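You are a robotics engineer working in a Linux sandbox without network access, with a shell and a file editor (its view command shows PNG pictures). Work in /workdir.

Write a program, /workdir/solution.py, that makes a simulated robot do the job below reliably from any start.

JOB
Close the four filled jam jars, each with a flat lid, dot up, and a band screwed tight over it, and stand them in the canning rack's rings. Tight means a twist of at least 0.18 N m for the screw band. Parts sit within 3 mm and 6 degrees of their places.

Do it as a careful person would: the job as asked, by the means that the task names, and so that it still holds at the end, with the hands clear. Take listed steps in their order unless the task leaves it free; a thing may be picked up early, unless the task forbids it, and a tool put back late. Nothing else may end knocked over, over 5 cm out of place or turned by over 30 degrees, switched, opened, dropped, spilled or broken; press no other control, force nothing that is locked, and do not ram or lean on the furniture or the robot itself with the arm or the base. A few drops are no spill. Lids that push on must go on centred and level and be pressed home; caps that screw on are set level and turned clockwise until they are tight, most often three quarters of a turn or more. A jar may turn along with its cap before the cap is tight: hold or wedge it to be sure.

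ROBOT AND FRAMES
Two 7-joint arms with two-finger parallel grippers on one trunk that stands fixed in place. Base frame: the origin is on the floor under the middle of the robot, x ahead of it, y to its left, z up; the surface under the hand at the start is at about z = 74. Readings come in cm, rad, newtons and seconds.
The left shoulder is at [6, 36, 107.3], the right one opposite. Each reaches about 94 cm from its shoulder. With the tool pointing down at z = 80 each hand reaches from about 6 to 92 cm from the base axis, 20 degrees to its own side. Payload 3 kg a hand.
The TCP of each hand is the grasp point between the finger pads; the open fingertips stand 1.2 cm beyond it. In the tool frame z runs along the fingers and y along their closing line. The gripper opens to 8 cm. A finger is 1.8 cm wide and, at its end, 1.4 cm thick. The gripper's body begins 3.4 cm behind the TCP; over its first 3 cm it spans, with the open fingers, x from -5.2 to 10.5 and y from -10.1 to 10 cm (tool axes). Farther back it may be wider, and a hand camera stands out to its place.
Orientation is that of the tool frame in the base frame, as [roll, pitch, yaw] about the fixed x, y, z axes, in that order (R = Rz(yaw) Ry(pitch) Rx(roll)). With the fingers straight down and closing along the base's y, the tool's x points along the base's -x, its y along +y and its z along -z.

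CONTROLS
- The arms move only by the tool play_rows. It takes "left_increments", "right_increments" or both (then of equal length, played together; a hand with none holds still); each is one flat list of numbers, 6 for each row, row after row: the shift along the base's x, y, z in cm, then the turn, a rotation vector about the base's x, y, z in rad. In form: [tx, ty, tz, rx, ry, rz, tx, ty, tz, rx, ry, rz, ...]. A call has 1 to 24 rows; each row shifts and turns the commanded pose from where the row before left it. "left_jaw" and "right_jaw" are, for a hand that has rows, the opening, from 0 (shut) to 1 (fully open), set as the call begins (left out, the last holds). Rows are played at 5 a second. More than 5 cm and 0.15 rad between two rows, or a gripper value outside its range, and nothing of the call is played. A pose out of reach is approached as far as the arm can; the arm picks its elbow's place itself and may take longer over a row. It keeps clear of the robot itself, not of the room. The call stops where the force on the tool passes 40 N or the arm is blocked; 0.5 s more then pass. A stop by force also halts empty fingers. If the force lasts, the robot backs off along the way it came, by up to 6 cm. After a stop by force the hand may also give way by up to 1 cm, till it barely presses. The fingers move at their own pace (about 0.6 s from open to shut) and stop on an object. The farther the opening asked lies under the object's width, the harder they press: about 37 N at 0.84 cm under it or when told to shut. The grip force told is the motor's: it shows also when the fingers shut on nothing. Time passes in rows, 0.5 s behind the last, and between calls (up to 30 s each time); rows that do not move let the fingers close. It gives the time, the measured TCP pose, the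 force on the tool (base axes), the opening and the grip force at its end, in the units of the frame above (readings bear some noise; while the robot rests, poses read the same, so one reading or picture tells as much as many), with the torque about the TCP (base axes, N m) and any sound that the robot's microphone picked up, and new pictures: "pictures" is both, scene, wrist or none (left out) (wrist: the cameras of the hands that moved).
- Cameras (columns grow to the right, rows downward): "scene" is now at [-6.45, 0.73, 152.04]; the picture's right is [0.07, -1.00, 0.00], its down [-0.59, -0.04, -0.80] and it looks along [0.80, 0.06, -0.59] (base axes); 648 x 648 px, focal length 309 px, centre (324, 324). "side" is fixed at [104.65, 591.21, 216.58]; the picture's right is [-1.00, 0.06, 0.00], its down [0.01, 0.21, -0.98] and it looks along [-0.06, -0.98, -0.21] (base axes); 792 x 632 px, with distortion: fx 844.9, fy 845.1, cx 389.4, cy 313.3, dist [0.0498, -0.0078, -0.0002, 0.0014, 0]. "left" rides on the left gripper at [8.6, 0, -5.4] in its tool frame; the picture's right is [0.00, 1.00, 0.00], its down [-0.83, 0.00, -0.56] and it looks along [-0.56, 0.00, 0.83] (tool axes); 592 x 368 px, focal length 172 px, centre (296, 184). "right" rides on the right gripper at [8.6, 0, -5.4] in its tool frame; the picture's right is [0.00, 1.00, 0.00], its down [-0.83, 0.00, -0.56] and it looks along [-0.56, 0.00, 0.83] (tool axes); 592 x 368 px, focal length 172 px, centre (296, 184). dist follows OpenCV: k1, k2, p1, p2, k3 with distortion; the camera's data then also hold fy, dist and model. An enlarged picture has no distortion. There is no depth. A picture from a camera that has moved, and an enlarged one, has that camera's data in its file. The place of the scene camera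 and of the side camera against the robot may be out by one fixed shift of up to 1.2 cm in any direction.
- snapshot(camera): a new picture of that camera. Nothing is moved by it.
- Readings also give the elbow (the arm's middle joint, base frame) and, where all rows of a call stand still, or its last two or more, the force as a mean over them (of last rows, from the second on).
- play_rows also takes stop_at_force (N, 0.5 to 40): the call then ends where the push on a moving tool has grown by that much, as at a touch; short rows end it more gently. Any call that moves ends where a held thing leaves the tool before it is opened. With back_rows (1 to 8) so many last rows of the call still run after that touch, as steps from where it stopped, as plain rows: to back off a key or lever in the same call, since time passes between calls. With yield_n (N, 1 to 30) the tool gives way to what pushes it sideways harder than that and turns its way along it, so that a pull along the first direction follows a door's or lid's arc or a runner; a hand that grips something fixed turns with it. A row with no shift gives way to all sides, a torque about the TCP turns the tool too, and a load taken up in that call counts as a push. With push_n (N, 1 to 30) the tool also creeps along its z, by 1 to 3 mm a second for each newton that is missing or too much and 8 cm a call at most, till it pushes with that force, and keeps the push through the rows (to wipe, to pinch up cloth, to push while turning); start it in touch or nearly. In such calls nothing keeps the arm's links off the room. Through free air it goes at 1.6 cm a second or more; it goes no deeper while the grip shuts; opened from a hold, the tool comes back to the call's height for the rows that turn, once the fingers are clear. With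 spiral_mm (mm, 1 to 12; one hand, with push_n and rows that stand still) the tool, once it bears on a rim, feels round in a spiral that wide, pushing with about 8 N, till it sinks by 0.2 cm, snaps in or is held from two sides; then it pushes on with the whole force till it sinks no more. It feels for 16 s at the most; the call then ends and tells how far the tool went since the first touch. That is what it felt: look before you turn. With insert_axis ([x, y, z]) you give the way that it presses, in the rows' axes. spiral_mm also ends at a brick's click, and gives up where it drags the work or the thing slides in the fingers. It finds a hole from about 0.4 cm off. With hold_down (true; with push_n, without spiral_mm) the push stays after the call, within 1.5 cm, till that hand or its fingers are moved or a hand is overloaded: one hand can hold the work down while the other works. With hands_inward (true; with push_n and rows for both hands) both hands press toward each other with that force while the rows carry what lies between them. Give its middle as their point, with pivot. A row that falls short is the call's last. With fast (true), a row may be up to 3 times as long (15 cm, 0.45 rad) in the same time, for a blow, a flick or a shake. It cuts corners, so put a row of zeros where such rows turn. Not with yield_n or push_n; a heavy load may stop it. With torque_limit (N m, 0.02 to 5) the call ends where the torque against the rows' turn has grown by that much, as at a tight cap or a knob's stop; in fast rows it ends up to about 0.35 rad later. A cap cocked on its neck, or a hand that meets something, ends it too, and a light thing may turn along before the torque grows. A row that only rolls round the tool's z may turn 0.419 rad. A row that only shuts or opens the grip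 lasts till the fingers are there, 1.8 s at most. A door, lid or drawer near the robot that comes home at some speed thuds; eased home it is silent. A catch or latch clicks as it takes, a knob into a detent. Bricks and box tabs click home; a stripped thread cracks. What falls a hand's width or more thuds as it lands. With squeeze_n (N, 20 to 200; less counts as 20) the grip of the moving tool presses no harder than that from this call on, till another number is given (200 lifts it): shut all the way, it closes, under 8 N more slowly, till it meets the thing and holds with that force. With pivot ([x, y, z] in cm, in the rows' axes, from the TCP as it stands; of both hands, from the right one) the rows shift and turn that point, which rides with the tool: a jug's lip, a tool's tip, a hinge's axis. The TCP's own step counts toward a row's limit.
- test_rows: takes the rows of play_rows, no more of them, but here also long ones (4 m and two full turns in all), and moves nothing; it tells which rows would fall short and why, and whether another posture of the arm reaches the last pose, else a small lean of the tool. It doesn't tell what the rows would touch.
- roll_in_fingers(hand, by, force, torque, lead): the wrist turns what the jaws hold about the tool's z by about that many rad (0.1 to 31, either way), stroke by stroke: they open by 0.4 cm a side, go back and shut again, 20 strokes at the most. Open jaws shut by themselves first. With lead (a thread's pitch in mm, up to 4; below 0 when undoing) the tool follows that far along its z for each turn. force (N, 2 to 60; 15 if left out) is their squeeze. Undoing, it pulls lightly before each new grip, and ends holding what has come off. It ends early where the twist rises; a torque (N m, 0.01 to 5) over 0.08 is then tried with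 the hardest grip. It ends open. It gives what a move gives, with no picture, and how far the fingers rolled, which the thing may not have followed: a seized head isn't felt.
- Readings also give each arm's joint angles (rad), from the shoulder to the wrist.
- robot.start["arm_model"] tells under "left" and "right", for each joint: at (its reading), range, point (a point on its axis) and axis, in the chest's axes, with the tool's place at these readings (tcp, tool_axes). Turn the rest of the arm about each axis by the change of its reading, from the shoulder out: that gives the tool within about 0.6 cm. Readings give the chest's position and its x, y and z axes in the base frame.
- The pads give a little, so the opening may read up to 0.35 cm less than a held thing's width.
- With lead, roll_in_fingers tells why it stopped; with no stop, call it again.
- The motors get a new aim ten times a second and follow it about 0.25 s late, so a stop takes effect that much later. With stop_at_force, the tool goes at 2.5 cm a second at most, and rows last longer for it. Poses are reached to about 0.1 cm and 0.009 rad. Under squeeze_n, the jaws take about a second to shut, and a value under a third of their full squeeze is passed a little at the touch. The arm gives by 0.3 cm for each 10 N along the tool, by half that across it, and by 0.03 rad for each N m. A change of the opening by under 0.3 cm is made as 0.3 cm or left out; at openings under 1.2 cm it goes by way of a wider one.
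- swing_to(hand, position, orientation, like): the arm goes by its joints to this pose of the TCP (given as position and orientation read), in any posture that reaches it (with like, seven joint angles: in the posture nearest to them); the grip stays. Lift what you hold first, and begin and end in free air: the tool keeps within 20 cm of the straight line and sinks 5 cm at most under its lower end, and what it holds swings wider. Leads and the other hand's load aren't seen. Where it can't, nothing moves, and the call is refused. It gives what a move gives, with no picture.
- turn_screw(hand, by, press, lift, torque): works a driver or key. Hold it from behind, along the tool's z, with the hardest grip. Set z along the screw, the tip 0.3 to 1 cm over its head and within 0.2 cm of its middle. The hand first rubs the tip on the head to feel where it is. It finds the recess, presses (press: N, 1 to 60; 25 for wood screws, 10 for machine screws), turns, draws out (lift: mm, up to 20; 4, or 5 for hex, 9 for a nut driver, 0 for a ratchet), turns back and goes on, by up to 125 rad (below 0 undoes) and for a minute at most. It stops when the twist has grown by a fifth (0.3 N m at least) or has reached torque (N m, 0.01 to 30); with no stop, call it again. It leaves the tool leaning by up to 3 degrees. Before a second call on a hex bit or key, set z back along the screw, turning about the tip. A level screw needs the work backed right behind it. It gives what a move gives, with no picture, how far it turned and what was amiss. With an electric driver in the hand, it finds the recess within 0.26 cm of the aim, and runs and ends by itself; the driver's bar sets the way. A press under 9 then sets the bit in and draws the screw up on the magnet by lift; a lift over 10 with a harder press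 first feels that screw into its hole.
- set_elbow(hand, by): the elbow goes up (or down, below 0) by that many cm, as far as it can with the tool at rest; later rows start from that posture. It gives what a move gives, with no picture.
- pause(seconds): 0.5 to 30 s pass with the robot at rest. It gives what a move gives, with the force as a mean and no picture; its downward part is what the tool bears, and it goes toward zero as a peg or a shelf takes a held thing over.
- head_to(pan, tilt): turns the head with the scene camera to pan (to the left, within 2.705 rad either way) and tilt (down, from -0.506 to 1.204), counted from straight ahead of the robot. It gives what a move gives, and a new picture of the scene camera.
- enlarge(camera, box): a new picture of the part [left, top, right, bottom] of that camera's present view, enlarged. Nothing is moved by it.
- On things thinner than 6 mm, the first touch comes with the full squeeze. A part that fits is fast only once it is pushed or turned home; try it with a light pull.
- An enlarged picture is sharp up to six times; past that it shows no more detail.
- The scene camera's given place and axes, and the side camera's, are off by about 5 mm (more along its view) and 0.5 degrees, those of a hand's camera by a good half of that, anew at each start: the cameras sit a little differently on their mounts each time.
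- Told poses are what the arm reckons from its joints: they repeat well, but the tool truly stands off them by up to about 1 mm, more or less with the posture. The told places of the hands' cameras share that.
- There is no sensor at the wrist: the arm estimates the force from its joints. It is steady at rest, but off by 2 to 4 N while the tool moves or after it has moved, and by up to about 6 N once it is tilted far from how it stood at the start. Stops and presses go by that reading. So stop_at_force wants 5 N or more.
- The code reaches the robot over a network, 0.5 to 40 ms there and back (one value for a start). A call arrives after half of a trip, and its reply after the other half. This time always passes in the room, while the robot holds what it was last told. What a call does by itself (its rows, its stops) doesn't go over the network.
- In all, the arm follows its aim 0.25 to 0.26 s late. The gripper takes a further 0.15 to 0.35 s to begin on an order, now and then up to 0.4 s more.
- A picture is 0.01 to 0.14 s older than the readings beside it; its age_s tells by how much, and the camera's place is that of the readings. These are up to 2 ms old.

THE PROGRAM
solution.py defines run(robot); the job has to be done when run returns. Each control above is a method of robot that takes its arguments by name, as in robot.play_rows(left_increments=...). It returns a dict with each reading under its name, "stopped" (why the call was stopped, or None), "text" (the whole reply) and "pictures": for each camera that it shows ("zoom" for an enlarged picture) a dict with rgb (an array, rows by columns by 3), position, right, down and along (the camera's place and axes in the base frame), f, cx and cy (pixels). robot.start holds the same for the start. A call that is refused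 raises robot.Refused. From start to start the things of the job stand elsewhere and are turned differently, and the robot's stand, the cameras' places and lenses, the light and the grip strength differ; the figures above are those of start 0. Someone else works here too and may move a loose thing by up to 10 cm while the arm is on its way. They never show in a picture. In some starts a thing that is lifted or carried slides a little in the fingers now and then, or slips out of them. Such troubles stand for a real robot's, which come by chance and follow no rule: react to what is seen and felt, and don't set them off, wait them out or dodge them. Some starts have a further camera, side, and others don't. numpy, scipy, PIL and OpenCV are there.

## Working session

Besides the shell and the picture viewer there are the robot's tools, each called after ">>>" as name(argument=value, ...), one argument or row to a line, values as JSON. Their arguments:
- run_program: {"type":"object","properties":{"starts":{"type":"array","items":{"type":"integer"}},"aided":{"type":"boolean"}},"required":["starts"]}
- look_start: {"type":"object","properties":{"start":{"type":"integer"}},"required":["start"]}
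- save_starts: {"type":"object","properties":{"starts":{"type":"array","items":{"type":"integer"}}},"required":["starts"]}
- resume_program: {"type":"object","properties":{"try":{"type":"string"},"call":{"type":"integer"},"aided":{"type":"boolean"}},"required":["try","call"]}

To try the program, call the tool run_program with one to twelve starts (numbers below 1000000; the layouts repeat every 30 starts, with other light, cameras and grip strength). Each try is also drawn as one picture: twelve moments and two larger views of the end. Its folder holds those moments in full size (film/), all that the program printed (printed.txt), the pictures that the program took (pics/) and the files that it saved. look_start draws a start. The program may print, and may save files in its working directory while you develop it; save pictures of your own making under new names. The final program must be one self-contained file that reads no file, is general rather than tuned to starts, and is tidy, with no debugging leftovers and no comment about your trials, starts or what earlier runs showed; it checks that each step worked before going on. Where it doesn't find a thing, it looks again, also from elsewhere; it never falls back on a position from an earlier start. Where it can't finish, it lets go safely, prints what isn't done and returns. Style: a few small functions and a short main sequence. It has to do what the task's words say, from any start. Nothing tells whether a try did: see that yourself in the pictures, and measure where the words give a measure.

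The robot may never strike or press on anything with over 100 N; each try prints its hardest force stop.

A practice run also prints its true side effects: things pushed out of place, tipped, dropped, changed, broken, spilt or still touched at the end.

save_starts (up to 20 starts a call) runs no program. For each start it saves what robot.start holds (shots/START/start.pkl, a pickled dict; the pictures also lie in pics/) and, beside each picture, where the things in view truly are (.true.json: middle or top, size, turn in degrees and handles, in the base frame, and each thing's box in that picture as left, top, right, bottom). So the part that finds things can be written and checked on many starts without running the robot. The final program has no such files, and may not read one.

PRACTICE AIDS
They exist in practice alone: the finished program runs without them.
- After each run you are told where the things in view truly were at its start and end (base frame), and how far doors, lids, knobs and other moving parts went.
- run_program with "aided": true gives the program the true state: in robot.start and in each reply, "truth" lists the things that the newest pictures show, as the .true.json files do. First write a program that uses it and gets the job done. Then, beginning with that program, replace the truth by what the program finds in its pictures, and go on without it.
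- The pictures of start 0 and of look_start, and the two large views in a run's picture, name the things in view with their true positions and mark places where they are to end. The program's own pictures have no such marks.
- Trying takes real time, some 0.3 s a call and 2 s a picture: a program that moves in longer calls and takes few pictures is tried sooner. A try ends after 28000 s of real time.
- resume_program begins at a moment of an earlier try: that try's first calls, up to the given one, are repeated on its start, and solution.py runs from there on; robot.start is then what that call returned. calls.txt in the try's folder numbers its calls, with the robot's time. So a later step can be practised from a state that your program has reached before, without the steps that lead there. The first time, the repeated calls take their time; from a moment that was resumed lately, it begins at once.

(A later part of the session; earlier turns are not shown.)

>>> run_program(
  starts=[100,101,102,103,104,105,106,107,108,109,110,111],
  aided=false,
)

```text
start 100: the program ran to its end; ended at 1578 s after 876 calls; force stops 0; side effects: none; picture: runs/036_start100/film.png
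truly, at the start (base frame, cm): canning rack middle [71.5, -4.5, 77.2], turned -6.0 degrees; filled jam jar middle [82.9, 15.6, 78.2], turned -1.0 degrees; flat jar lid middle [82.0, -19.5, 76.7], turned -90.0 degrees; filled jam jar middle [91.5, 26.5, 76.7], turned 98.0 degrees; flat jar lid middle [82.0, -27.5, 76.7], turned -90.0 degrees; filled jam jar middle [58.0, 16.4, 77.8], turned -151.0 degrees; flat jar lid middle [74.0, -19.5, 76.7], turned -90.0 degrees; filled jam jar middle [69.6, 22.0, 78.2], turned -143.0 degrees; flat jar lid middle [74.0, -27.5, 76.7], turned -90.0 degrees; screw band middle [86.1, -34.2, 75.5], turned -11.0 degrees; screw band middle [60.7, -38.5, 75.3], turned 162.0 degrees; screw band middle [60.3, -29.7, 75.5], turned 101.0 degrees; screw band middle [74.1, -39.5, 75.4], turned -82.0 degrees; lid stand middle [78.0, -23.5, 75.6], turned -90.0 degrees; canning board middle [73.0, -3.0, 74.4], turned -90.0 degrees
truly, at the end (base frame, cm): canning rack middle [71.6, -4.5, 77.2], turned -6.0 degrees; filled jam jar middle [76.5, -0.5, 78.9], turned -37.0 degrees; flat jar lid middle [76.6, -0.5, 82.3], turned -124.0 degrees; filled jam jar middle [66.8, -8.4, 78.9], turned -106.0 degrees; flat jar lid middle [67.7, 0.5, 82.3], turned -105.0 degrees; filled jam jar middle [67.8, 0.4, 78.9], turned 93.0 degrees; flat jar lid middle [75.5, -9.3, 82.3], turned 103.0 degrees; filled jam jar middle [75.6, -9.3, 78.9], turned 33.0 degrees; flat jar lid middle [66.8, -8.5, 82.3], turned 87.0 degrees; screw band middle [76.5, -0.5, 82.0], turned 119.0 degrees; screw band middle [66.8, -8.4, 82.0], turned -105.0 degrees; screw band middle [75.6, -9.3, 82.0], turned -77.0 degrees; screw band middle [67.8, 0.4, 82.0], turned 132.0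 degrees
Looking again: a jar is not where it was
All four jars are closed and stand in the rack.

start 101: the program ran to its end; ended at 1323 s after 764 calls; force stops 0; side effects: none; picture: runs/036_start101/film.png
truly, at the start (base frame, cm): canning rack middle [75.2, 12.0, 77.2], turned -90.0 degrees; filled jam jar middle [58.1, 25.0, 77.9], turned 163.0 degrees; flat jar lid middle [82.0, -4.5, 76.7], turned -90.0 degrees; filled jam jar middle [81.7, 35.1, 78.2], turned -171.0 degrees; flat jar lid middle [82.0, -12.5, 76.7], turned -90.0 degrees; filled jam jar middle [70.2, 28.6, 78.2], turned 16.0 degrees; flat jar lid middle [74.0, -4.5, 76.7], turned -90.0 degrees; filled jam jar middle [69.4, 43.3, 78.2], turned -172.0 degrees; flat jar lid middle [74.0, -12.5, 76.7], turned -90.0 degrees; screw band middle [79.5, -24.2, 75.5], turned -24.0 degrees; screw band middle [62.4, -4.6, 75.5], turned -59.0 degrees; screw band middle [62.2, -15.8, 75.5], turned 36.0 degrees; screw band middle [60.5, -24.8, 75.2], turned -103.0 degrees; canning board middle [73.0, 12.0, 74.4], turned -90.0 degrees; canning leaflet middle [98.3, 16.6, 87.3], turned -90.0 degrees; lid stand middle [78.0, -8.5, 75.6], turned -90.0 degrees
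truly, at the end (base frame, cm): canning rack middle [75.3, 12.1, 77.2], turned -90.0 degrees; filled jam jar middle [70.9, 16.6, 78.9], turned 40.0 degrees; flat jar lid middle [79.8, 16.5, 82.3], turned 87.0 degrees; filled jam jar middle [79.8, 7.7, 78.9], turned -2.0 degrees; flat jar lid middle [70.9, 16.6, 82.3], turned 146.0 degrees; filled jam jar middle [79.8, 16.5, 78.9], turned -93.0 degrees; flat jar lid middle [79.9, 7.7, 82.3], turned 119.0 degrees; filled jam jar middle [71.0, 7.8, 78.9], turned 74.0 degrees; flat jar lid middle [71.0, 7.8, 82.3], turned -145.0 degrees; screw band middle [70.9, 16.6, 82.0], turned 179.0 degrees; screw band middle [79.8, 16.5, 82.0], turned 108.0 degrees; screw band middle [79.8, 7.7, 82.0], turned 150.0 degrees; screw band middle [71.0, 7.8, 82.0], turned 102.0 degrees; desk fan vanes middle [25.6, -79.4, 79.7], turned to 0.0 degrees (shut 0.0, open 180.0)
truly, parts that move: desk fan vanes turns from 0 (shut) to 180 (open) degrees: 0 at the start, 0 to 0 on the way, 0 at the end
All four jars are closed and stand in the rack.

start 102: the program ran to its end; ended at 1476 s after 837 calls; force stops 0; side effects: none; picture: runs/036_start102/film.png
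truly, at the start (base frame, cm): canning rack middle [75.2, 12.0, 77.2], turned -90.0 degrees; filled jam jar middle [86.1, 42.5, 78.2], turned -73.0 degrees; flat jar lid middle [82.0, -4.5, 76.7], turned -90.0 degrees; filled jam jar middle [64.7, 30.2, 78.2], turned -17.0 degrees; flat jar lid middle [82.0, -12.5, 76.7], turned -90.0 degrees; filled jam jar middle [61.0, 7.7, 78.2], turned 9.0 degrees; flat jar lid middle [74.0, -4.5, 76.7], turned -90.0 degrees; filled jam jar middle [71.7, 43.4, 78.2], turned 10.0 degrees; flat jar lid middle [74.0, -12.5, 76.7], turned -90.0 degrees; screw band middle [82.9, -21.5, 75.5], turned 118.0 degrees; screw band middle [64.5, -3.0, 75.5], turned -90.0 degrees; screw band middle [58.7, -12.0, 75.3], turned -10.0 degrees; screw band middle [61.5, -22.5, 75.5], turned -79.0 degrees; canning board middle [73.0, 12.0, 74.4], turned -90.0 degrees
truly, at the end (base frame, cm): canning rack middle [75.3, 12.0, 77.2], turned -90.0 degrees; filled jam jar middle [70.9, 16.5, 78.9], turned -16.0 degrees; flat jar lid middle [79.6, 16.5, 82.3], turned 66.0 degrees; filled jam jar middle [79.7, 7.6, 78.9], turned 137.0 degrees; flat jar lid middle [70.9, 16.5, 82.3], turned -176.0 degrees; filled jam jar middle [79.6, 16.5, 78.9], turned -104.0 degrees; flat jar lid middle [79.7, 7.5, 82.3], turned 34.0 degrees; filled jam jar middle [71.1, 7.6, 78.9], turned -107.0 degrees; flat jar lid middle [71.1, 7.6, 82.3], turned -157.0 degrees; screw band middle [79.7, 7.6, 82.0], turned 150.0 degrees; screw band middle [79.6, 16.5, 82.0], turned 94.0 degrees; screw band middle [70.9, 16.5, 82.0], turned -61.0 degrees; screw band middle [71.1, 7.6, 82.0], turned 145.0 degrees; desk fan vanes middle [25.6, -79.4, 79.7], turned to 0.0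 degrees (shut 0.0, open 180.0)
truly, parts that move: desk fan vanes turns from 0 (shut) to 180 (open) degrees: 0 at the start, 0 to 0 on the way, 0 at the end
Looking again: the fingers missed their grip
All four jars are closed and stand in the rack.

start 103: the program ran to its end; ended at 1580 s after 865 calls; force stops 1, the hardest at 40 N; side effects: none; picture: runs/036_start103/film.png
truly, at the start (base frame, cm): canning rack middle [75.2, 2.0, 77.2], turned -90.0 degrees; filled jam jar middle [54.6, 14.4, 76.6], turned -94.0 degrees; flat jar lid middle [82.0, -14.5, 76.7], turned -90.0 degrees; filled jam jar middle [65.3, 28.6, 78.2], turned 99.0 degrees; flat jar lid middle [82.0, -22.5, 76.7], turned -90.0 degrees; filled jam jar middle [58.2, -0.8, 77.9], turned -123.0 degrees; flat jar lid middle [74.0, -14.5, 76.7], turned -90.0 degrees; filled jam jar middle [73.2, 36.5, 78.2], turned 17.0 degrees; flat jar lid middle [74.0, -22.5, 76.7], turned -90.0 degrees; screw band middle [85.8, -34.8, 75.2], turned 64.0 degrees; screw band middle [59.5, -10.6, 75.5], turned -80.0 degrees; screw band middle [59.2, -21.4, 75.4], turned 109.0 degrees; screw band middle [67.9, -33.9, 75.5], turned -179.0 degrees; lid stand middle [78.0, -18.5, 75.6], turned -90.0 degrees; canning board middle [73.0, 2.0, 74.4], turned -90.0 degrees
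truly, at the end (base frame, cm): canning rack middle [75.3, 2.1, 77.2], turned -90.0 degrees; filled jam jar middle [71.0, 6.5, 78.9], turned -116.0 degrees; flat jar lid middle [79.8, 6.4, 82.3], turned 45.0 degrees; filled jam jar middle [79.8, -2.4, 78.9], turned -41.0 degrees; flat jar lid middle [71.0, 6.4, 82.3], turned 93.0 degrees; filled jam jar middle [79.7, 6.4, 78.9], turned 140.0 degrees; flat jar lid middle [79.7, -2.4, 82.3], turned -90.0 degrees; filled jam jar middle [71.0, -2.2, 78.9], turned -155.0 degrees; flat jar lid middle [71.0, -2.3, 82.3], turned 147.0 degrees; screw band middle [71.0, 6.5, 82.0], turned 78.0 degrees; screw band middle [79.7, 6.4, 82.0], turned 123.0 degrees; screw band middle [79.8, -2.4, 82.0], turned -65.0 degrees; screw band middle [71.0, -2.2, 82.0], turned -29.0 degrees
All four jars are closed and stand in the rack.

start 104: the program ran to its end; ended at 1681 s after 931 calls; force stops 0; side effects: none; picture: runs/036_start104/film.png
truly, at the start (base frame, cm): canning rack middle [75.2, 7.0, 77.2], turned -90.0 degrees; filled jam jar middle [58.1, 4.3, 77.9], turned 147.0 degrees; flat jar lid middle [82.0, -9.5, 76.7], turned -90.0 degrees; filled jam jar middle [78.7, 27.4, 78.2], turned 123.0 degrees; flat jar lid middle [82.0, -17.5, 76.7], turned -90.0 degrees; filled jam jar middle [58.0, 14.1, 77.9], turned -138.0 degrees; flat jar lid middle [74.0, -9.5, 76.7], turned -90.0 degrees; filled jam jar middle [74.3, 40.9, 78.2], turned -30.0 degrees; flat jar lid middle [74.0, -17.5, 76.7], turned -90.0 degrees; screw band middle [87.2, -25.1, 75.3], turned -54.0 degrees; screw band middle [65.9, -8.8, 75.5], turned -173.0 degrees; screw band middle [64.5, -16.8, 75.5], turned -90.0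 degrees; screw band middle [63.7, -27.7, 75.5], turned 122.0 degrees; canning board middle [73.0, 7.0, 74.4], turned -90.0 degrees
truly, at the end (base frame, cm): canning rack middle [75.8, 7.4, 77.2], turned -89.0 degrees; filled jam jar middle [80.4, 3.1, 78.9], turned 102.0 degrees; flat jar lid middle [80.3, 11.7, 82.3], turned 31.0 degrees; filled jam jar middle [80.3, 11.7, 78.9], turned -101.0 degrees; flat jar lid middle [71.4, 11.6, 82.3], turned -130.0 degrees; filled jam jar middle [71.4, 11.7, 78.9], turned 92.0 degrees; flat jar lid middle [80.4, 3.2, 82.3], turned -104.0 degrees; filled jam jar middle [71.7, 2.9, 78.9], turned 92.0 degrees; flat jar lid middle [71.7, 2.8, 82.3], turned 78.0 degrees; screw band middle [71.4, 11.7, 82.0], turned 45.0 degrees; screw band middle [80.3, 11.7, 82.0], turned -52.0 degrees; screw band middle [80.4, 3.1, 82.0], turned -138.0 degrees; screw band middle [71.7, 2.9, 82.0], turned -156.0 degrees
Looking again: the left arm was stopped: stopped in row 4 (left hand): the held thing left the tool; the commanded pose is now the measured one
Looking again: the left arm was stopped: stopped in row 4 (left hand): the held thing left the tool; the commanded pose is now the measured one
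All four jars are closed and stand in the rack.

start 105: the program ran to its end; ended at 1524 s after 855 calls; force stops 0; side effects: none; picture: runs/036_start105/film.png
truly, at the start (base frame, cm): canning rack middle [75.5, 10.8, 77.2], turned -91.0 degrees; filled jam jar middle [76.6, 33.7, 78.2], turned -77.0 degrees; flat jar lid middle [82.0, -5.8, 76.7], turned -91.0 degrees; filled jam jar middle [85.2, 36.9, 78.2], turned 95.0 degrees; flat jar lid middle [81.8, -13.8, 76.7], turned -91.0 degrees; filled jam jar middle [64.0, 31.5, 78.2], turned -176.0 degrees; flat jar lid middle [74.0, -5.7, 76.7], turned -91.0 degrees; filled jam jar middle [71.6, 42.6, 78.2], turned 107.0 degrees; flat jar lid middle [73.8, -13.7, 76.7], turned -91.0 degrees; screw band middle [79.8, -24.3, 75.5], turned -58.0 degrees; screw band middle [58.8, -22.0, 75.4], turned -144.0 degrees; screw band middle [60.7, -8.4, 75.5], turned 83.0 degrees; screw band middle [68.2, -21.3, 75.5], turned -91.0 degrees; canning board middle [73.3, 10.8, 74.4], turned -91.0 degrees; lid stand middle [77.9, -9.7, 75.6], turned -91.0 degrees
truly, at the end (base frame, cm): canning rack middle [75.6, 10.8, 77.2], turned -91.0 degrees; filled jam jar middle [80.0, 15.2, 78.9], turned 129.0 degrees; flat jar lid middle [80.0, 15.2, 82.3], turned 59.0 degrees; filled jam jar middle [80.0, 6.3, 78.9], turned -12.0 degrees; flat jar lid middle [71.2, 15.5, 82.3], turned 33.0 degrees; filled jam jar middle [71.3, 15.4, 78.9], turned -11.0 degrees; flat jar lid middle [79.9, 6.3, 82.3], turned 133.0 degrees; filled jam jar middle [71.1, 6.4, 78.9], turned -8.0 degrees; flat jar lid middle [71.0, 6.5, 82.3], turned -116.0 degrees; screw band middle [71.3, 15.4, 82.0], turned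 62.0 degrees; screw band middle [71.1, 6.4, 82.0], turned 77.0 degrees; screw band middle [80.0, 15.2, 82.0], turned -134.0 degrees; screw band middle [80.0, 6.3, 82.0], turned 53.0 degrees; desk fan vanes middle [25.6, -79.4, 79.7], turned to 0.0 degrees (shut 0.0, open 180.0)
truly, parts that move: desk fan vanes turns from 0 (shut) to 180 (open) degrees: 0 at the start, 0 to 0 on the way, 0 at the end
Looking again: the left arm was stopped: stopped in row 4 (left hand): the held thing left the tool; the commanded pose is now the measured one
All four jars are closed and stand in the rack.

start 106: the program ran to its end; ended at 1567 s after 837 calls; force stops 0; side effects: none; picture: runs/036_start106/film.png
truly, at the start (base frame, cm): canning rack middle [80.2, 7.0, 77.2], turned -90.0 degrees; filled jam jar middle [85.0, 24.0, 78.2], turned -120.0 degrees; flat jar lid middle [87.0, -9.5, 76.7], turned -90.0 degrees; filled jam jar middle [73.4, 34.4, 78.2], turned -151.0 degrees; flat jar lid middle [87.0, -17.5, 76.7], turned -90.0 degrees; filled jam jar middle [59.4, 14.9, 76.6], turned -86.0 degrees; flat jar lid middle [79.0, -9.5, 76.7], turned -90.0 degrees; filled jam jar middle [81.9, 42.3, 78.2], turned 9.0 degrees; flat jar lid middle [79.0, -17.5, 76.7], turned -90.0 degrees; screw band middle [63.7, -26.5, 75.3], turned 121.0 degrees; screw band middle [84.8, -29.5, 75.4], turned -102.0 degrees; screw band middle [64.1, -4.6, 75.4], turned -99.0 degrees; screw band middle [72.1, -15.9, 75.5], turned 77.0 degrees; canning board middle [78.0, 7.0, 74.4], turned -90.0 degrees; lid stand middle [83.0, -13.5, 75.6], turned -90.0 degrees
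truly, at the end (base frame, cm): canning rack middle [80.3, 7.1, 77.2], turned -90.0 degrees; filled jam jar middle [84.8, 11.4, 78.9], turned 76.0 degrees; flat jar lid middle [84.8, 11.4, 82.3], turned 27.0 degrees; filled jam jar middle [84.9, 2.6, 78.9], turned 179.0 degrees; flat jar lid middle [76.1, 11.4, 82.3], turned 106.0 degrees; filled jam jar middle [76.0, 11.4, 78.9], turned 13.0 degrees; flat jar lid middle [84.8, 2.6, 82.3], turned 19.0 degrees; filled jam jar middle [75.9, 2.5, 78.9], turned -164.0 degrees; flat jar lid middle [76.0, 2.6, 82.3], turned 143.0 degrees; screw band middle [76.0, 11.4, 82.0], turned 83.0 degrees; screw band middle [75.9, 2.5, 82.0], turned -39.0 degrees; screw band middle [84.8, 11.4, 82.0], turned 27.0 degrees; screw band middle [84.9, 2.6, 82.0], turned -88.0 degrees
All four jars are closed and stand in the rack.

start 107: the program ran to its end; ended at 1640 s after 861 calls; force stops 0; side effects: none; picture: runs/036_start107/film.png
truly, at the start (base frame, cm): canning rack middle [80.2, 7.0, 77.2], turned -90.0 degrees; filled jam jar middle [59.3, 24.7, 76.7], turned -90.0 degrees; flat jar lid middle [87.0, -9.5, 76.7], turned -90.0 degrees; filled jam jar middle [82.7, 34.4, 78.2], turned 16.0 degrees; flat jar lid middle [87.0, -17.5, 76.7], turned -90.0 degrees; filled jam jar middle [81.4, 24.0, 78.2], turned 93.0 degrees; flat jar lid middle [79.0, -9.5, 76.7], turned -90.0 degrees; filled jam jar middle [74.0, 34.5, 78.2], turned -45.0 degrees; flat jar lid middle [79.0, -17.5, 76.7], turned -90.0 degrees; screw band middle [64.4, -27.9, 75.2], turned -73.0 degrees; screw band middle [69.5, -8.0, 75.5], turned -90.0 degrees; screw band middle [67.3, -15.8, 75.5], turned 72.0 degrees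; screw band middle [73.5, -27.8, 75.5], turned 165.0 degrees; lid stand middle [83.0, -13.5, 75.6], turned -90.0 degrees; canning board middle [78.0, 7.0, 74.4], turned -90.0 degrees
truly, at the end (base frame, cm): canning rack middle [81.5, 7.5, 77.2], turned -86.0 degrees; filled jam jar middle [77.4, 2.7, 78.9], turned -59.0 degrees; flat jar lid middle [85.7, 12.3, 82.3], turned -23.0 degrees; filled jam jar middle [86.3, 3.6, 78.9], turned -142.0 degrees; flat jar lid middle [76.9, 11.6, 82.3], turned 148.0 degrees; filled jam jar middle [85.7, 12.3, 78.9], turned 173.0 degrees; flat jar lid middle [86.3, 3.6, 82.3], turned 92.0 degrees; filled jam jar middle [76.8, 11.6, 78.9], turned -76.0 degrees; flat jar lid middle [77.4, 2.7, 82.3], turned 163.0 degrees; screw band middle [77.4, 2.7, 82.0], turned 117.0 degrees; screw band middle [85.7, 12.3, 82.0], turned 85.0 degrees; screw band middle [86.3, 3.6, 82.0], turned -140.0 degrees; screw band middle [76.8, 11.6, 82.0], turned 91.0 degrees
Looking again: a jar is not where it was
Looking again: the right arm was stopped: stopped in row 2 (right hand): the held thing left the tool; the commanded pose is now the measured one
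All four jars are closed and stand in the rack.

start 108: the program ran to its end; ended at 1701 s after 925 calls; force stops 0; side effects: none; picture: runs/036_start108/film.png
truly, at the start (base frame, cm): canning rack middle [79.2, 8.3, 77.2], turned -86.0 degrees; filled jam jar middle [68.5, 24.7, 78.2], turned 142.0 degrees; flat jar lid middle [87.2, -7.6, 76.7], turned -86.0 degrees; filled jam jar middle [84.4, 25.7, 78.2], turned -89.0 degrees; flat jar lid middle [87.8, -15.6, 76.7], turned -86.0 degrees; filled jam jar middle [64.5, 14.3, 78.2], turned -173.0 degrees; flat jar lid middle [79.2, -8.2, 76.7], turned -86.0 degrees; filled jam jar middle [78.4, 36.4, 78.2], turned 41.0 degrees; flat jar lid middle [79.8, -16.2, 76.7], turned -86.0 degrees; screw band middle [85.7, -25.9, 75.5], turned 53.0 degrees; screw band middle [63.6, 2.5, 75.4], turned 178.0 degrees; screw band middle [67.7, -15.3, 75.5], turned 100.0 degrees; screw band middle [64.2, -8.4, 75.3], turned 97.0 degrees; canning board middle [77.0, 8.2, 74.4], turned -86.0 degrees
truly, at the end (base frame, cm): canning rack middle [79.4, 8.4, 77.2], turned -86.0 degrees; filled jam jar middle [74.7, 12.3, 78.9], turned -8.0 degrees; flat jar lid middle [83.4, 13.1, 82.3], turned -46.0 degrees; filled jam jar middle [83.4, 13.1, 78.9], turned 21.0 degrees; flat jar lid middle [74.7, 12.3, 82.3], turned 27.0 degrees; filled jam jar middle [84.2, 4.3, 78.9], turned 16.0 degrees; flat jar lid middle [84.2, 4.3, 82.3], turned 72.0 degrees; filled jam jar middle [75.4, 3.7, 78.9], turned 124.0 degrees; flat jar lid middle [75.4, 3.6, 82.3], turned 35.0 degrees; screw band middle [75.4, 3.7, 82.0], turned -39.0 degrees; screw band middle [83.4, 13.1, 82.0], turned 122.0 degrees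; screw band middle [74.7, 12.3, 82.0], turned -115.0 degrees; screw band middle [84.2, 4.3, 82.0], turned 154.0 degrees
Looking again: the left arm was stopped: stopped in row 4 (left hand): the held thing left the tool; the commanded pose is now the measured one
All four jars are closed and stand in the rack.

start 109: the program ran to its end; ended at 1492 s after 837 calls; force stops 0; side effects: none; picture: runs/036_start109/film.png
truly, at the start (base frame, cm): canning rack middle [72.0, 11.5, 77.2], turned 1.0 degrees; filled jam jar middle [80.5, 31.0, 78.2], turned -85.0 degrees; flat jar lid middle [81.8, -4.4, 76.7], turned -90.0 degrees; filled jam jar middle [77.6, 39.1, 78.2], turned -94.0 degrees; flat jar lid middle [81.8, -12.4, 76.7], turned -90.0 degrees; filled jam jar middle [91.0, 42.6, 76.6], turned 85.0 degrees; flat jar lid middle [73.8, -4.4, 76.7], turned -90.0 degrees; filled jam jar middle [69.8, 43.9, 78.2], turned -157.0 degrees; flat jar lid middle [73.8, -12.4, 76.7], turned -90.0 degrees; screw band middle [76.9, -23.8, 75.5], turned -65.0 degrees; screw band middle [64.3, -3.0, 75.5], turned -90.0 degrees; screw band middle [59.1, -10.7, 75.4], turned -2.0 degrees; screw band middle [63.8, -18.5, 75.5], turned -177.0 degrees; canning board middle [72.7, 12.1, 74.4], turned -90.0 degrees; lid stand middle [77.8, -8.4, 75.6], turned -90.0 degrees; canning leaflet middle [100.9, 16.4, 87.3], turned -86.0 degrees
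truly, at the end (base frame, cm): canning rack middle [72.1, 11.5, 77.2], turned 1.0 degrees; filled jam jar middle [76.4, 16.0, 78.9], turned 154.0 degrees; flat jar lid middle [76.5, 16.0, 82.3], turned 79.0 degrees; filled jam jar middle [76.8, 7.2, 78.9], turned 121.0 degrees; flat jar lid middle [67.8, 16.0, 82.3], turned 117.0 degrees; filled jam jar middle [67.9, 7.0, 78.9], turned 65.0 degrees; flat jar lid middle [76.8, 7.3, 82.3], turned 106.0 degrees; filled jam jar middle [67.7, 16.0, 78.9], turned 89.0 degrees; flat jar lid middle [67.9, 7.1, 82.3], turned 100.0 degrees; screw band middle [67.9, 7.0, 82.0], turned 51.0 degrees; screw band middle [76.4, 16.0, 82.0], turned 86.0 degrees; screw band middle [76.8, 7.2, 82.0], turned -139.0 degrees; screw band middle [67.7, 16.0, 82.0], turned 26.0 degrees; desk fan vanes middle [25.6, -79.4, 79.7], turned to 0.0 degrees (shut 0.0, open 180.0)
truly, parts that move: desk fan vanes turns from 0 (shut) to 180 (open) degrees: 0 at the start, 0 to 0 on the way, 0 at the end
Looking again: the right arm was stopped: stopped in row 2 (right hand): the held thing left the tool; the commanded pose is now the measured one
All four jars are closed and stand in the rack.

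start 110: the program ran to its end; ended at 1667 s after 915 calls; force stops 0; side effects: none; picture: runs/036_start110/film.png
truly, at the start (base frame, cm): canning rack middle [75.2, 12.0, 77.2], turned -90.0 degrees; filled jam jar middle [83.0, 35.9, 78.2], turned 133.0 degrees; flat jar lid middle [82.0, -4.5, 76.7], turned -90.0 degrees; filled jam jar middle [54.0, 42.9, 76.7], turned -80.0 degrees; flat jar lid middle [82.0, -12.5, 76.7], turned -90.0 degrees; filled jam jar middle [64.0, 29.4, 78.2], turned -70.0 degrees; flat jar lid middle [74.0, -4.5, 76.7], turned -90.0 degrees; filled jam jar middle [69.2, 46.7, 78.2], turned 41.0 degrees; flat jar lid middle [74.0, -12.5, 76.7], turned -90.0 degrees; screw band middle [82.3, -21.3, 75.5], turned -178.0 degrees; screw band middle [60.9, 10.8, 75.5], turned -76.0 degrees; screw band middle [64.4, -8.7, 75.5], turned -164.0 degrees; screw band middle [61.9, -22.6, 75.5], turned -84.0 degrees; canning board middle [73.0, 12.0, 74.4], turned -90.0 degrees; lid stand middle [78.0, -8.5, 75.6], turned -90.0 degrees
truly, at the end (base frame, cm): canning rack middle [75.3, 12.0, 77.2], turned -90.0 degrees; filled jam jar middle [79.7, 16.4, 78.9], turned 8.0 degrees; flat jar lid middle [79.6, 16.5, 82.3], turned 84.0 degrees; filled jam jar middle [71.0, 7.6, 78.9], turned 15.0 degrees; flat jar lid middle [70.9, 16.4, 82.3], turned 113.0 degrees; filled jam jar middle [79.6, 7.6, 78.9], turned 93.0 degrees; flat jar lid middle [79.6, 7.6, 82.3], turned 71.0 degrees; filled jam jar middle [70.9, 16.3, 78.9], turned -91.0 degrees; flat jar lid middle [70.9, 7.6, 82.3], turned -152.0 degrees; screw band middle [70.9, 16.3, 82.0], turned 17.0 degrees; screw band middle [79.7, 16.4, 82.0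], turned 46.0 degrees; screw band middle [79.6, 7.6, 82.0], turned -44.0 degrees; screw band middle [71.0, 7.6, 82.0], turned 122.0 degrees; desk fan vanes middle [25.6, -79.4, 79.7], turned to 0.0 degrees (shut 0.0, open 180.0)
truly, parts that move: desk fan vanes turns from 0 (shut) to 180 (open) degrees: 0 at the start, 0 to 0 on the way, 0 at the end
Looking again: the left arm fell short
All four jars are closed and stand in the rack.

start 111: the program ran to its end; ended at 1323 s after 753 calls; force stops 0; side effects: none; picture: runs/036_start111/film.png
truly, at the start (base frame, cm): canning rack middle [75.2, -8.0, 77.2], turned -90.0 degrees; filled jam jar middle [83.9, 8.5, 78.2], turned 17.0 degrees; flat jar lid middle [82.0, -24.5, 76.7], turned -90.0 degrees; filled jam jar middle [82.3, 19.2, 78.2], turned -6.0 degrees; flat jar lid middle [82.0, -32.5, 76.7], turned -90.0 degrees; filled jam jar middle [62.8, 11.1, 78.2], turned -10.0 degrees; flat jar lid middle [74.0, -24.5, 76.7], turned -90.0 degrees; filled jam jar middle [73.3, 17.4, 78.2], turned -154.0 degrees; flat jar lid middle [74.0, -32.5, 76.7], turned -90.0 degrees; screw band middle [77.6, -44.6, 75.4], turned 2.0 degrees; screw band middle [60.1, -41.5, 75.5], turned -105.0 degrees; screw band middle [59.4, -31.2, 75.4], turned -177.0 degrees; screw band middle [68.5, -40.2, 75.5], turned -90.0 degrees; lid stand middle [78.0, -28.5, 75.6], turned -90.0 degrees; canning board middle [73.0, -8.0, 74.4], turned -90.0 degrees
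truly, at the end (base frame, cm): canning rack middle [75.3, -7.9, 77.2], turned -90.0 degrees; filled jam jar middle [79.8, -3.4, 78.9], turned 55.0 degrees; flat jar lid middle [79.8, -3.4, 82.3], turned -62.0 degrees; filled jam jar middle [79.9, -12.4, 78.9], turned -151.0 degrees; flat jar lid middle [70.9, -3.7, 82.3], turned 148.0 degrees; filled jam jar middle [70.8, -12.5, 78.9], turned -142.0 degrees; flat jar lid middle [79.9, -12.5, 82.3], turned 124.0 degrees; filled jam jar middle [70.9, -3.7, 78.9], turned 43.0 degrees; flat jar lid middle [70.8, -12.5, 82.3], turned 168.0 degrees; screw band middle [70.9, -3.7, 82.0], turned 108.0 degrees; screw band middle [70.8, -12.5, 82.0], turned 67.0 degrees; screw band middle [79.8, -3.4, 82.0], turned 156.0 degrees; screw band middle [79.9, -12.4, 82.0], turned 79.0 degrees
All four jars are closed and stand in the rack.
```

```bash
cd /workdir && md5sum solution.py exp/final_v1.py && ls runs/036_start104 runs/036_start104/film && python3 - <<'E'
import numpy as np
D={
100:((71.6,-4.5,-6),[(76.5,-0.5),(66.8,-8.4),(67.8,0.4),(75.6,-9.3)]),
101:((75.3,12.1,-90),[(70.9,16.6),(79.8,7.7),(79.8,16.5),(71.0,7.8)]),
102:((75.3,12.0,-90),[(70.9,16.5),(79.7,7.6),(79.6,16.5),(71.1,7.6)]),
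103:((75.3,2.1,-90),[(71.0,6.5),(79.8,-2.4),(79.7,6.4),(71.0,-2.2)]),
104:((75.8,7.4,-89),[(80.4,3.1),(80.3,11.7),(71.4,11.7),(71.7,2.9)]),
105:((75.6,10.8,-91),[(80.0,15.2),(80.0,6.3),(71.3,15.4),(71.1,6.4)]),
106:((80.3,7.1,-90),[(84.8,11.4),(84.9,2.6),(76.0,11.4),(75.9,2.5)]),
107:((81.5,7.5,-86),[(77.4,2.7),(86.3,3.6),(85.7,12.3),(76.8,11.6)]),
108:((79.4,8.4,-86),[(74.7,12.3),(83.4,13.1),(84.2,4.3),(75.4,3.7)]),
109:((72.1,11.5,1),[(76.4,16.0),(76.8,7.2),(67.9,7.0),(67.7,16.0)]),
110:((75.3,12.0,-90),[(79.7,16.4),(71.0,7.6),(79.6,7.6),(70.9,16.3)]),
111:((75.3,-7.9,-90),[(79.8,-3.4),(79.9,-12.4),(70.8,-12.5),(70.9,-3.7)]),
}
for s,((x,y,a),J) in D.items():
    a=np.radians(a);R=np.array([[np.cos(a),-np.sin(a)],[np.sin(a),np.cos(a)]])
    rings=np.array([(i,j) for i in(-4.41,4.41) for j in(-4.41,4.41)])@R.T+(x,y)
    d=np.linalg.norm(np.array(J)[:,None]-rings,axis=2)
    print(s,'mm off ring centre',np.round(10*d.min(1),1),'distinct rings',len(set(d.argmin(1))))
E
for s in 104 105 107 108 109; do echo "== $s"; grep -n -B3 -A1 'left the tool' runs/036_start$s/calls.txt | cut -c1-170; done | head -60
```

```text
31125980bd5a147882b04c3ad611bb0c  solution.py
31125980bd5a147882b04c3ad611bb0c  exp/final_v1.py
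runs/036_start104:
calls.txt
film
film.png
pics
printed.txt
solution.py

runs/036_start104/film:
00_0s.png
01_49s.png
02_121s.png
03_190s.png
04_266s.png
05_375s.png
06_547s.png
07_752s.png
08_986s.png
09_1228s.png
10_1438s.png
11_1681s.png
100 mm off ring centre [0.9 0.5 1.4 0.9] distinct rings 4
101 mm off ring centre [0.9 0.9 0.9 1.6] distinct rings 4
102 mm off ring centre [0.9 0.1 1.4 2.1] distinct rings 4
103 mm off ring centre [1.1 1.3 1.1 1.6] distinct rings 4
104 mm off ring centre [1.2 2.5 0.9 2.3] distinct rings 4
105 mm off ring centre [1.1 0.7 1.2 0.7] distinct rings 4
106 mm off ring centre [1.4 2.1 1.6 1.9] distinct rings 4
107 mm off ring centre [0.9 2.1 1.4 0.1] distinct rings 4
108 mm off ring centre [1.9 0.9 0.9 0.9] distinct rings 4
109 mm off ring centre [0.4 2.2 1.3 1.9] distinct rings 4
110 mm off ring centre [0.1 1.1 1.1 1.1] distinct rings 4
111 mm off ring centre [1.3 2.1 2.1 2.1] distinct rings 4
== 104
== 105
== 107
== 108
== 109
```

View /workdir/runs/036_start107/film.png

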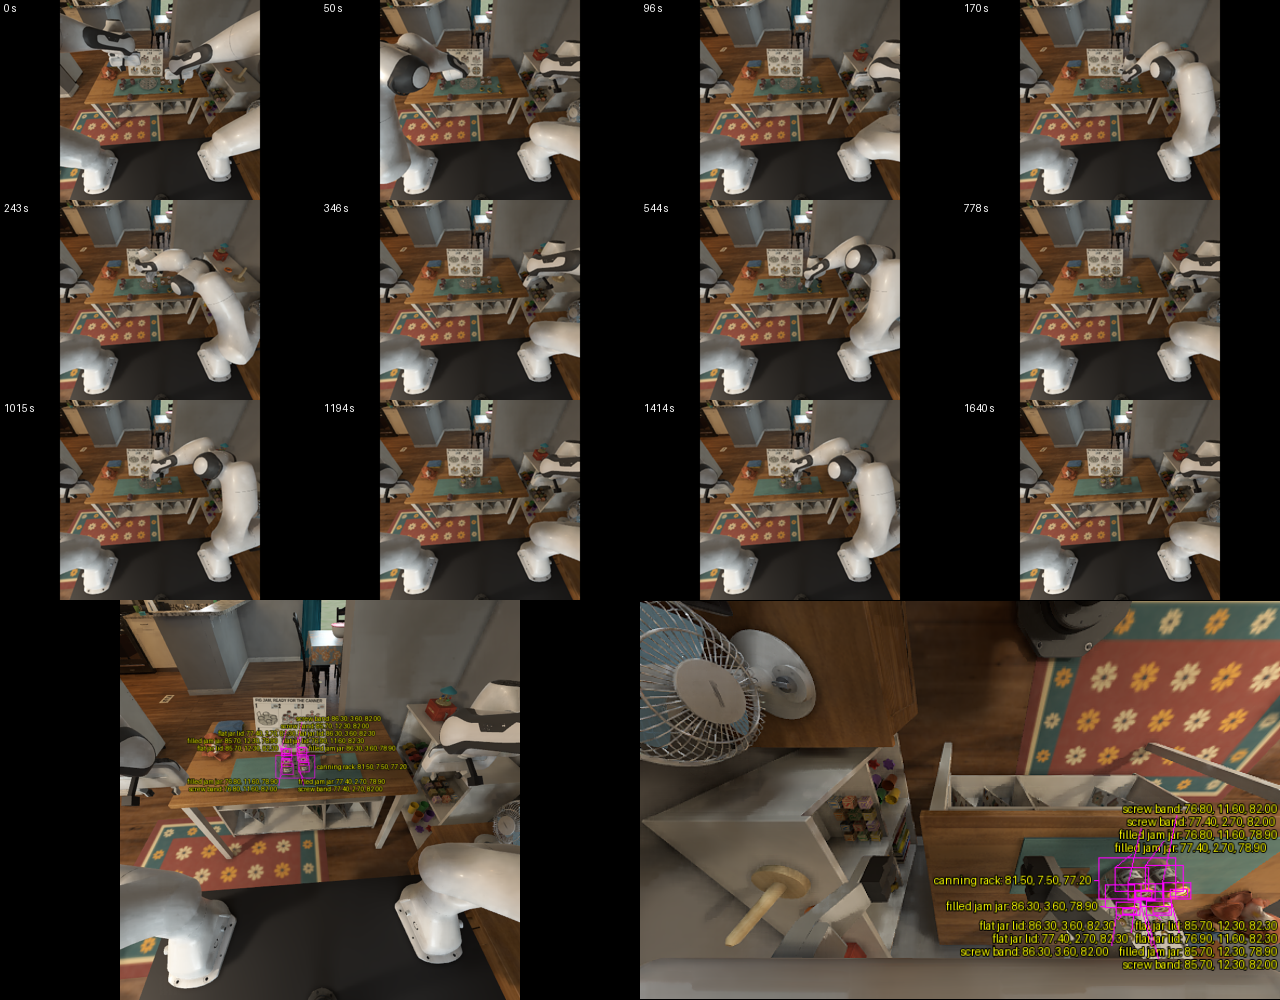

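```bash
cd /workdir && head -5 runs/036_start104/calls.txt | cut -c1-250; ls runs/036_start104/pics | tail -6; grep -c . runs/036_start104/calls.txt; grep -n -i 'stopp\|left the' runs/036_start10[3-9]/calls.txt | cut -c1-200 | head -20
python3 - <<'E'
import glob, cv2, numpy as np
ims=[]
for s in range(100,112):
    f=sorted(glob.glob(f'runs/036_start{s}/pics/*.png')+glob.glob(f'runs/036_start{s}/pics/*.jpg'))
    print(s,len(f),f[-4] if f else None)
    if not f: continue
    im=cv2.resize(cv2.imread(f[-4]),(480,298),interpolation=cv2.INTER_AREA)
    cv2.putText(im,str(s),(5,22),0,0.7,(0,255,255),2); ims.append(im)
if len(ims)==12:
    cv2.imwrite('exp/end_036.png',np.vstack([np.hstack(ims[i:i+3]) for i in range(0,12,3)]))
E
```

```text
1 2.6 s play_rows
2 3.3 s swing_to
3 5.2 s play_rows
4 6.0 s swing_to
5 8.4 s play_rows
981_zoom.json
981_zoom.png
984_zoom.json
984_zoom.png
986_zoom.json
986_zoom.png
931
100 201 runs/036_start100/pics/920_zoom.png
101 173 runs/036_start101/pics/805_zoom.png
102 191 runs/036_start102/pics/879_zoom.png
103 200 runs/036_start103/pics/910_zoom.png
104 208 runs/036_start104/pics/976_zoom.png
105 193 runs/036_start105/pics/900_zoom.png
106 192 runs/036_start106/pics/881_zoom.png
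107 194 runs/036_start107/pics/905_zoom.png
108 199 runs/036_start108/pics/971_zoom.png
109 191 runs/036_start109/pics/881_zoom.png
110 201 runs/036_start110/pics/960_zoom.png
111 177 runs/036_start111/pics/792_zoom.png
```

View /workdir/exp/end_036.png

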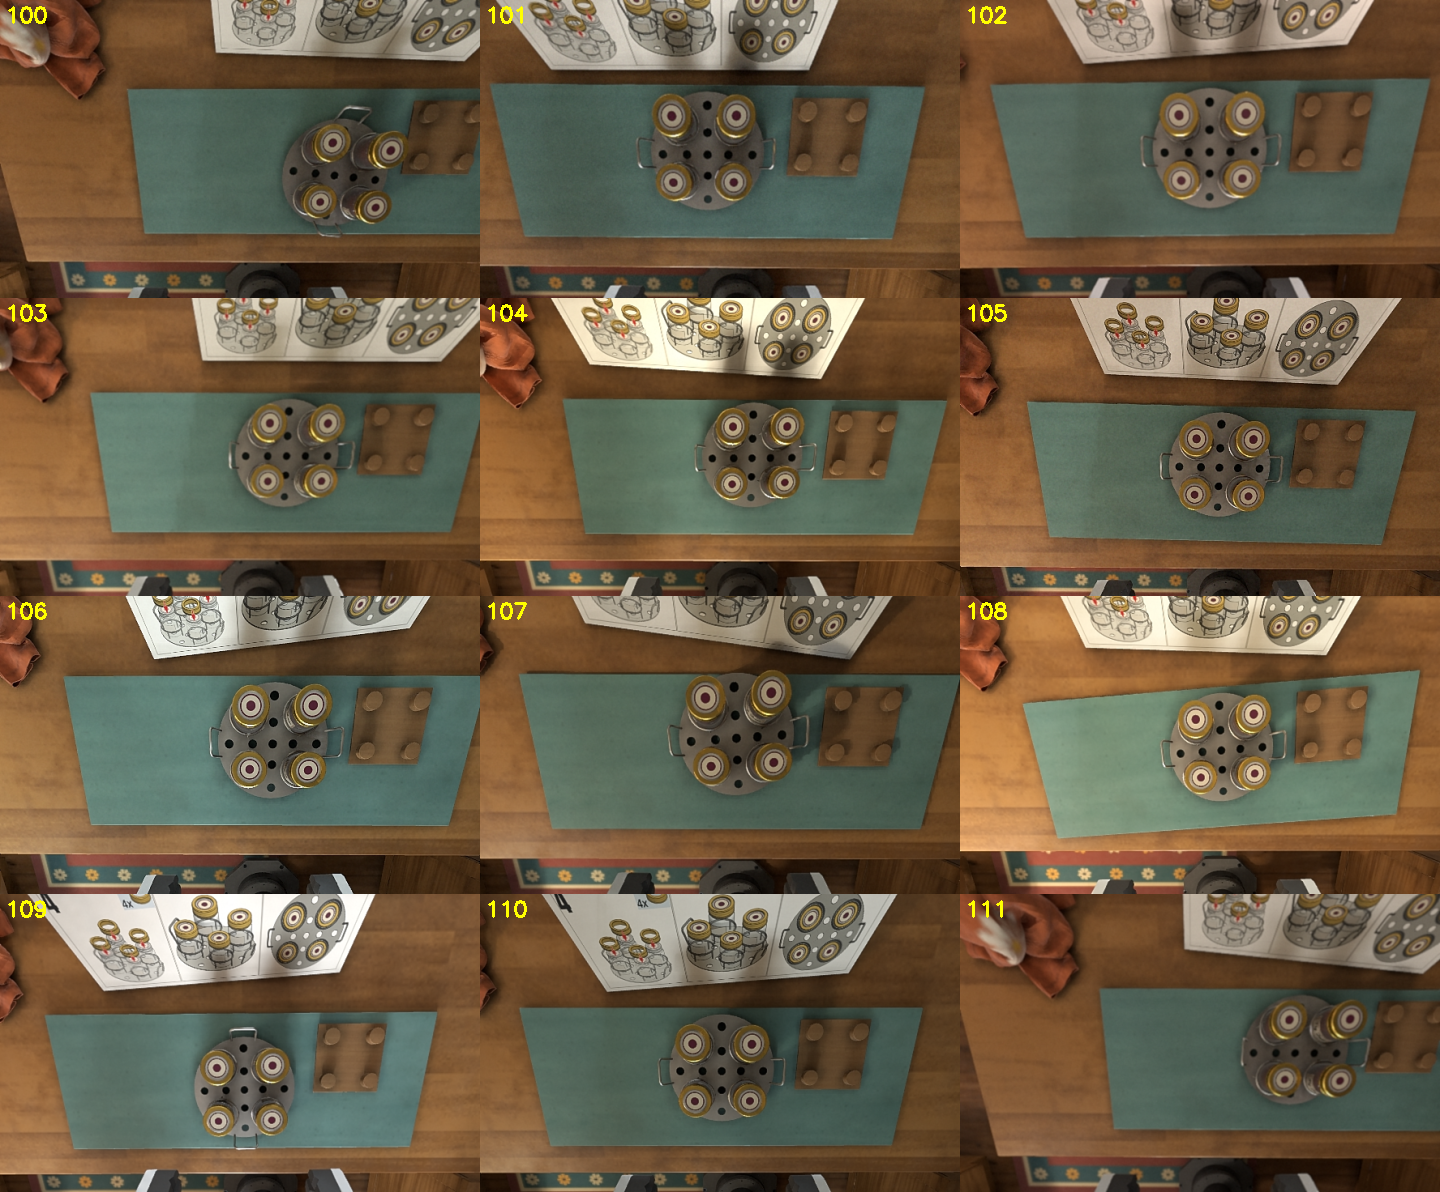

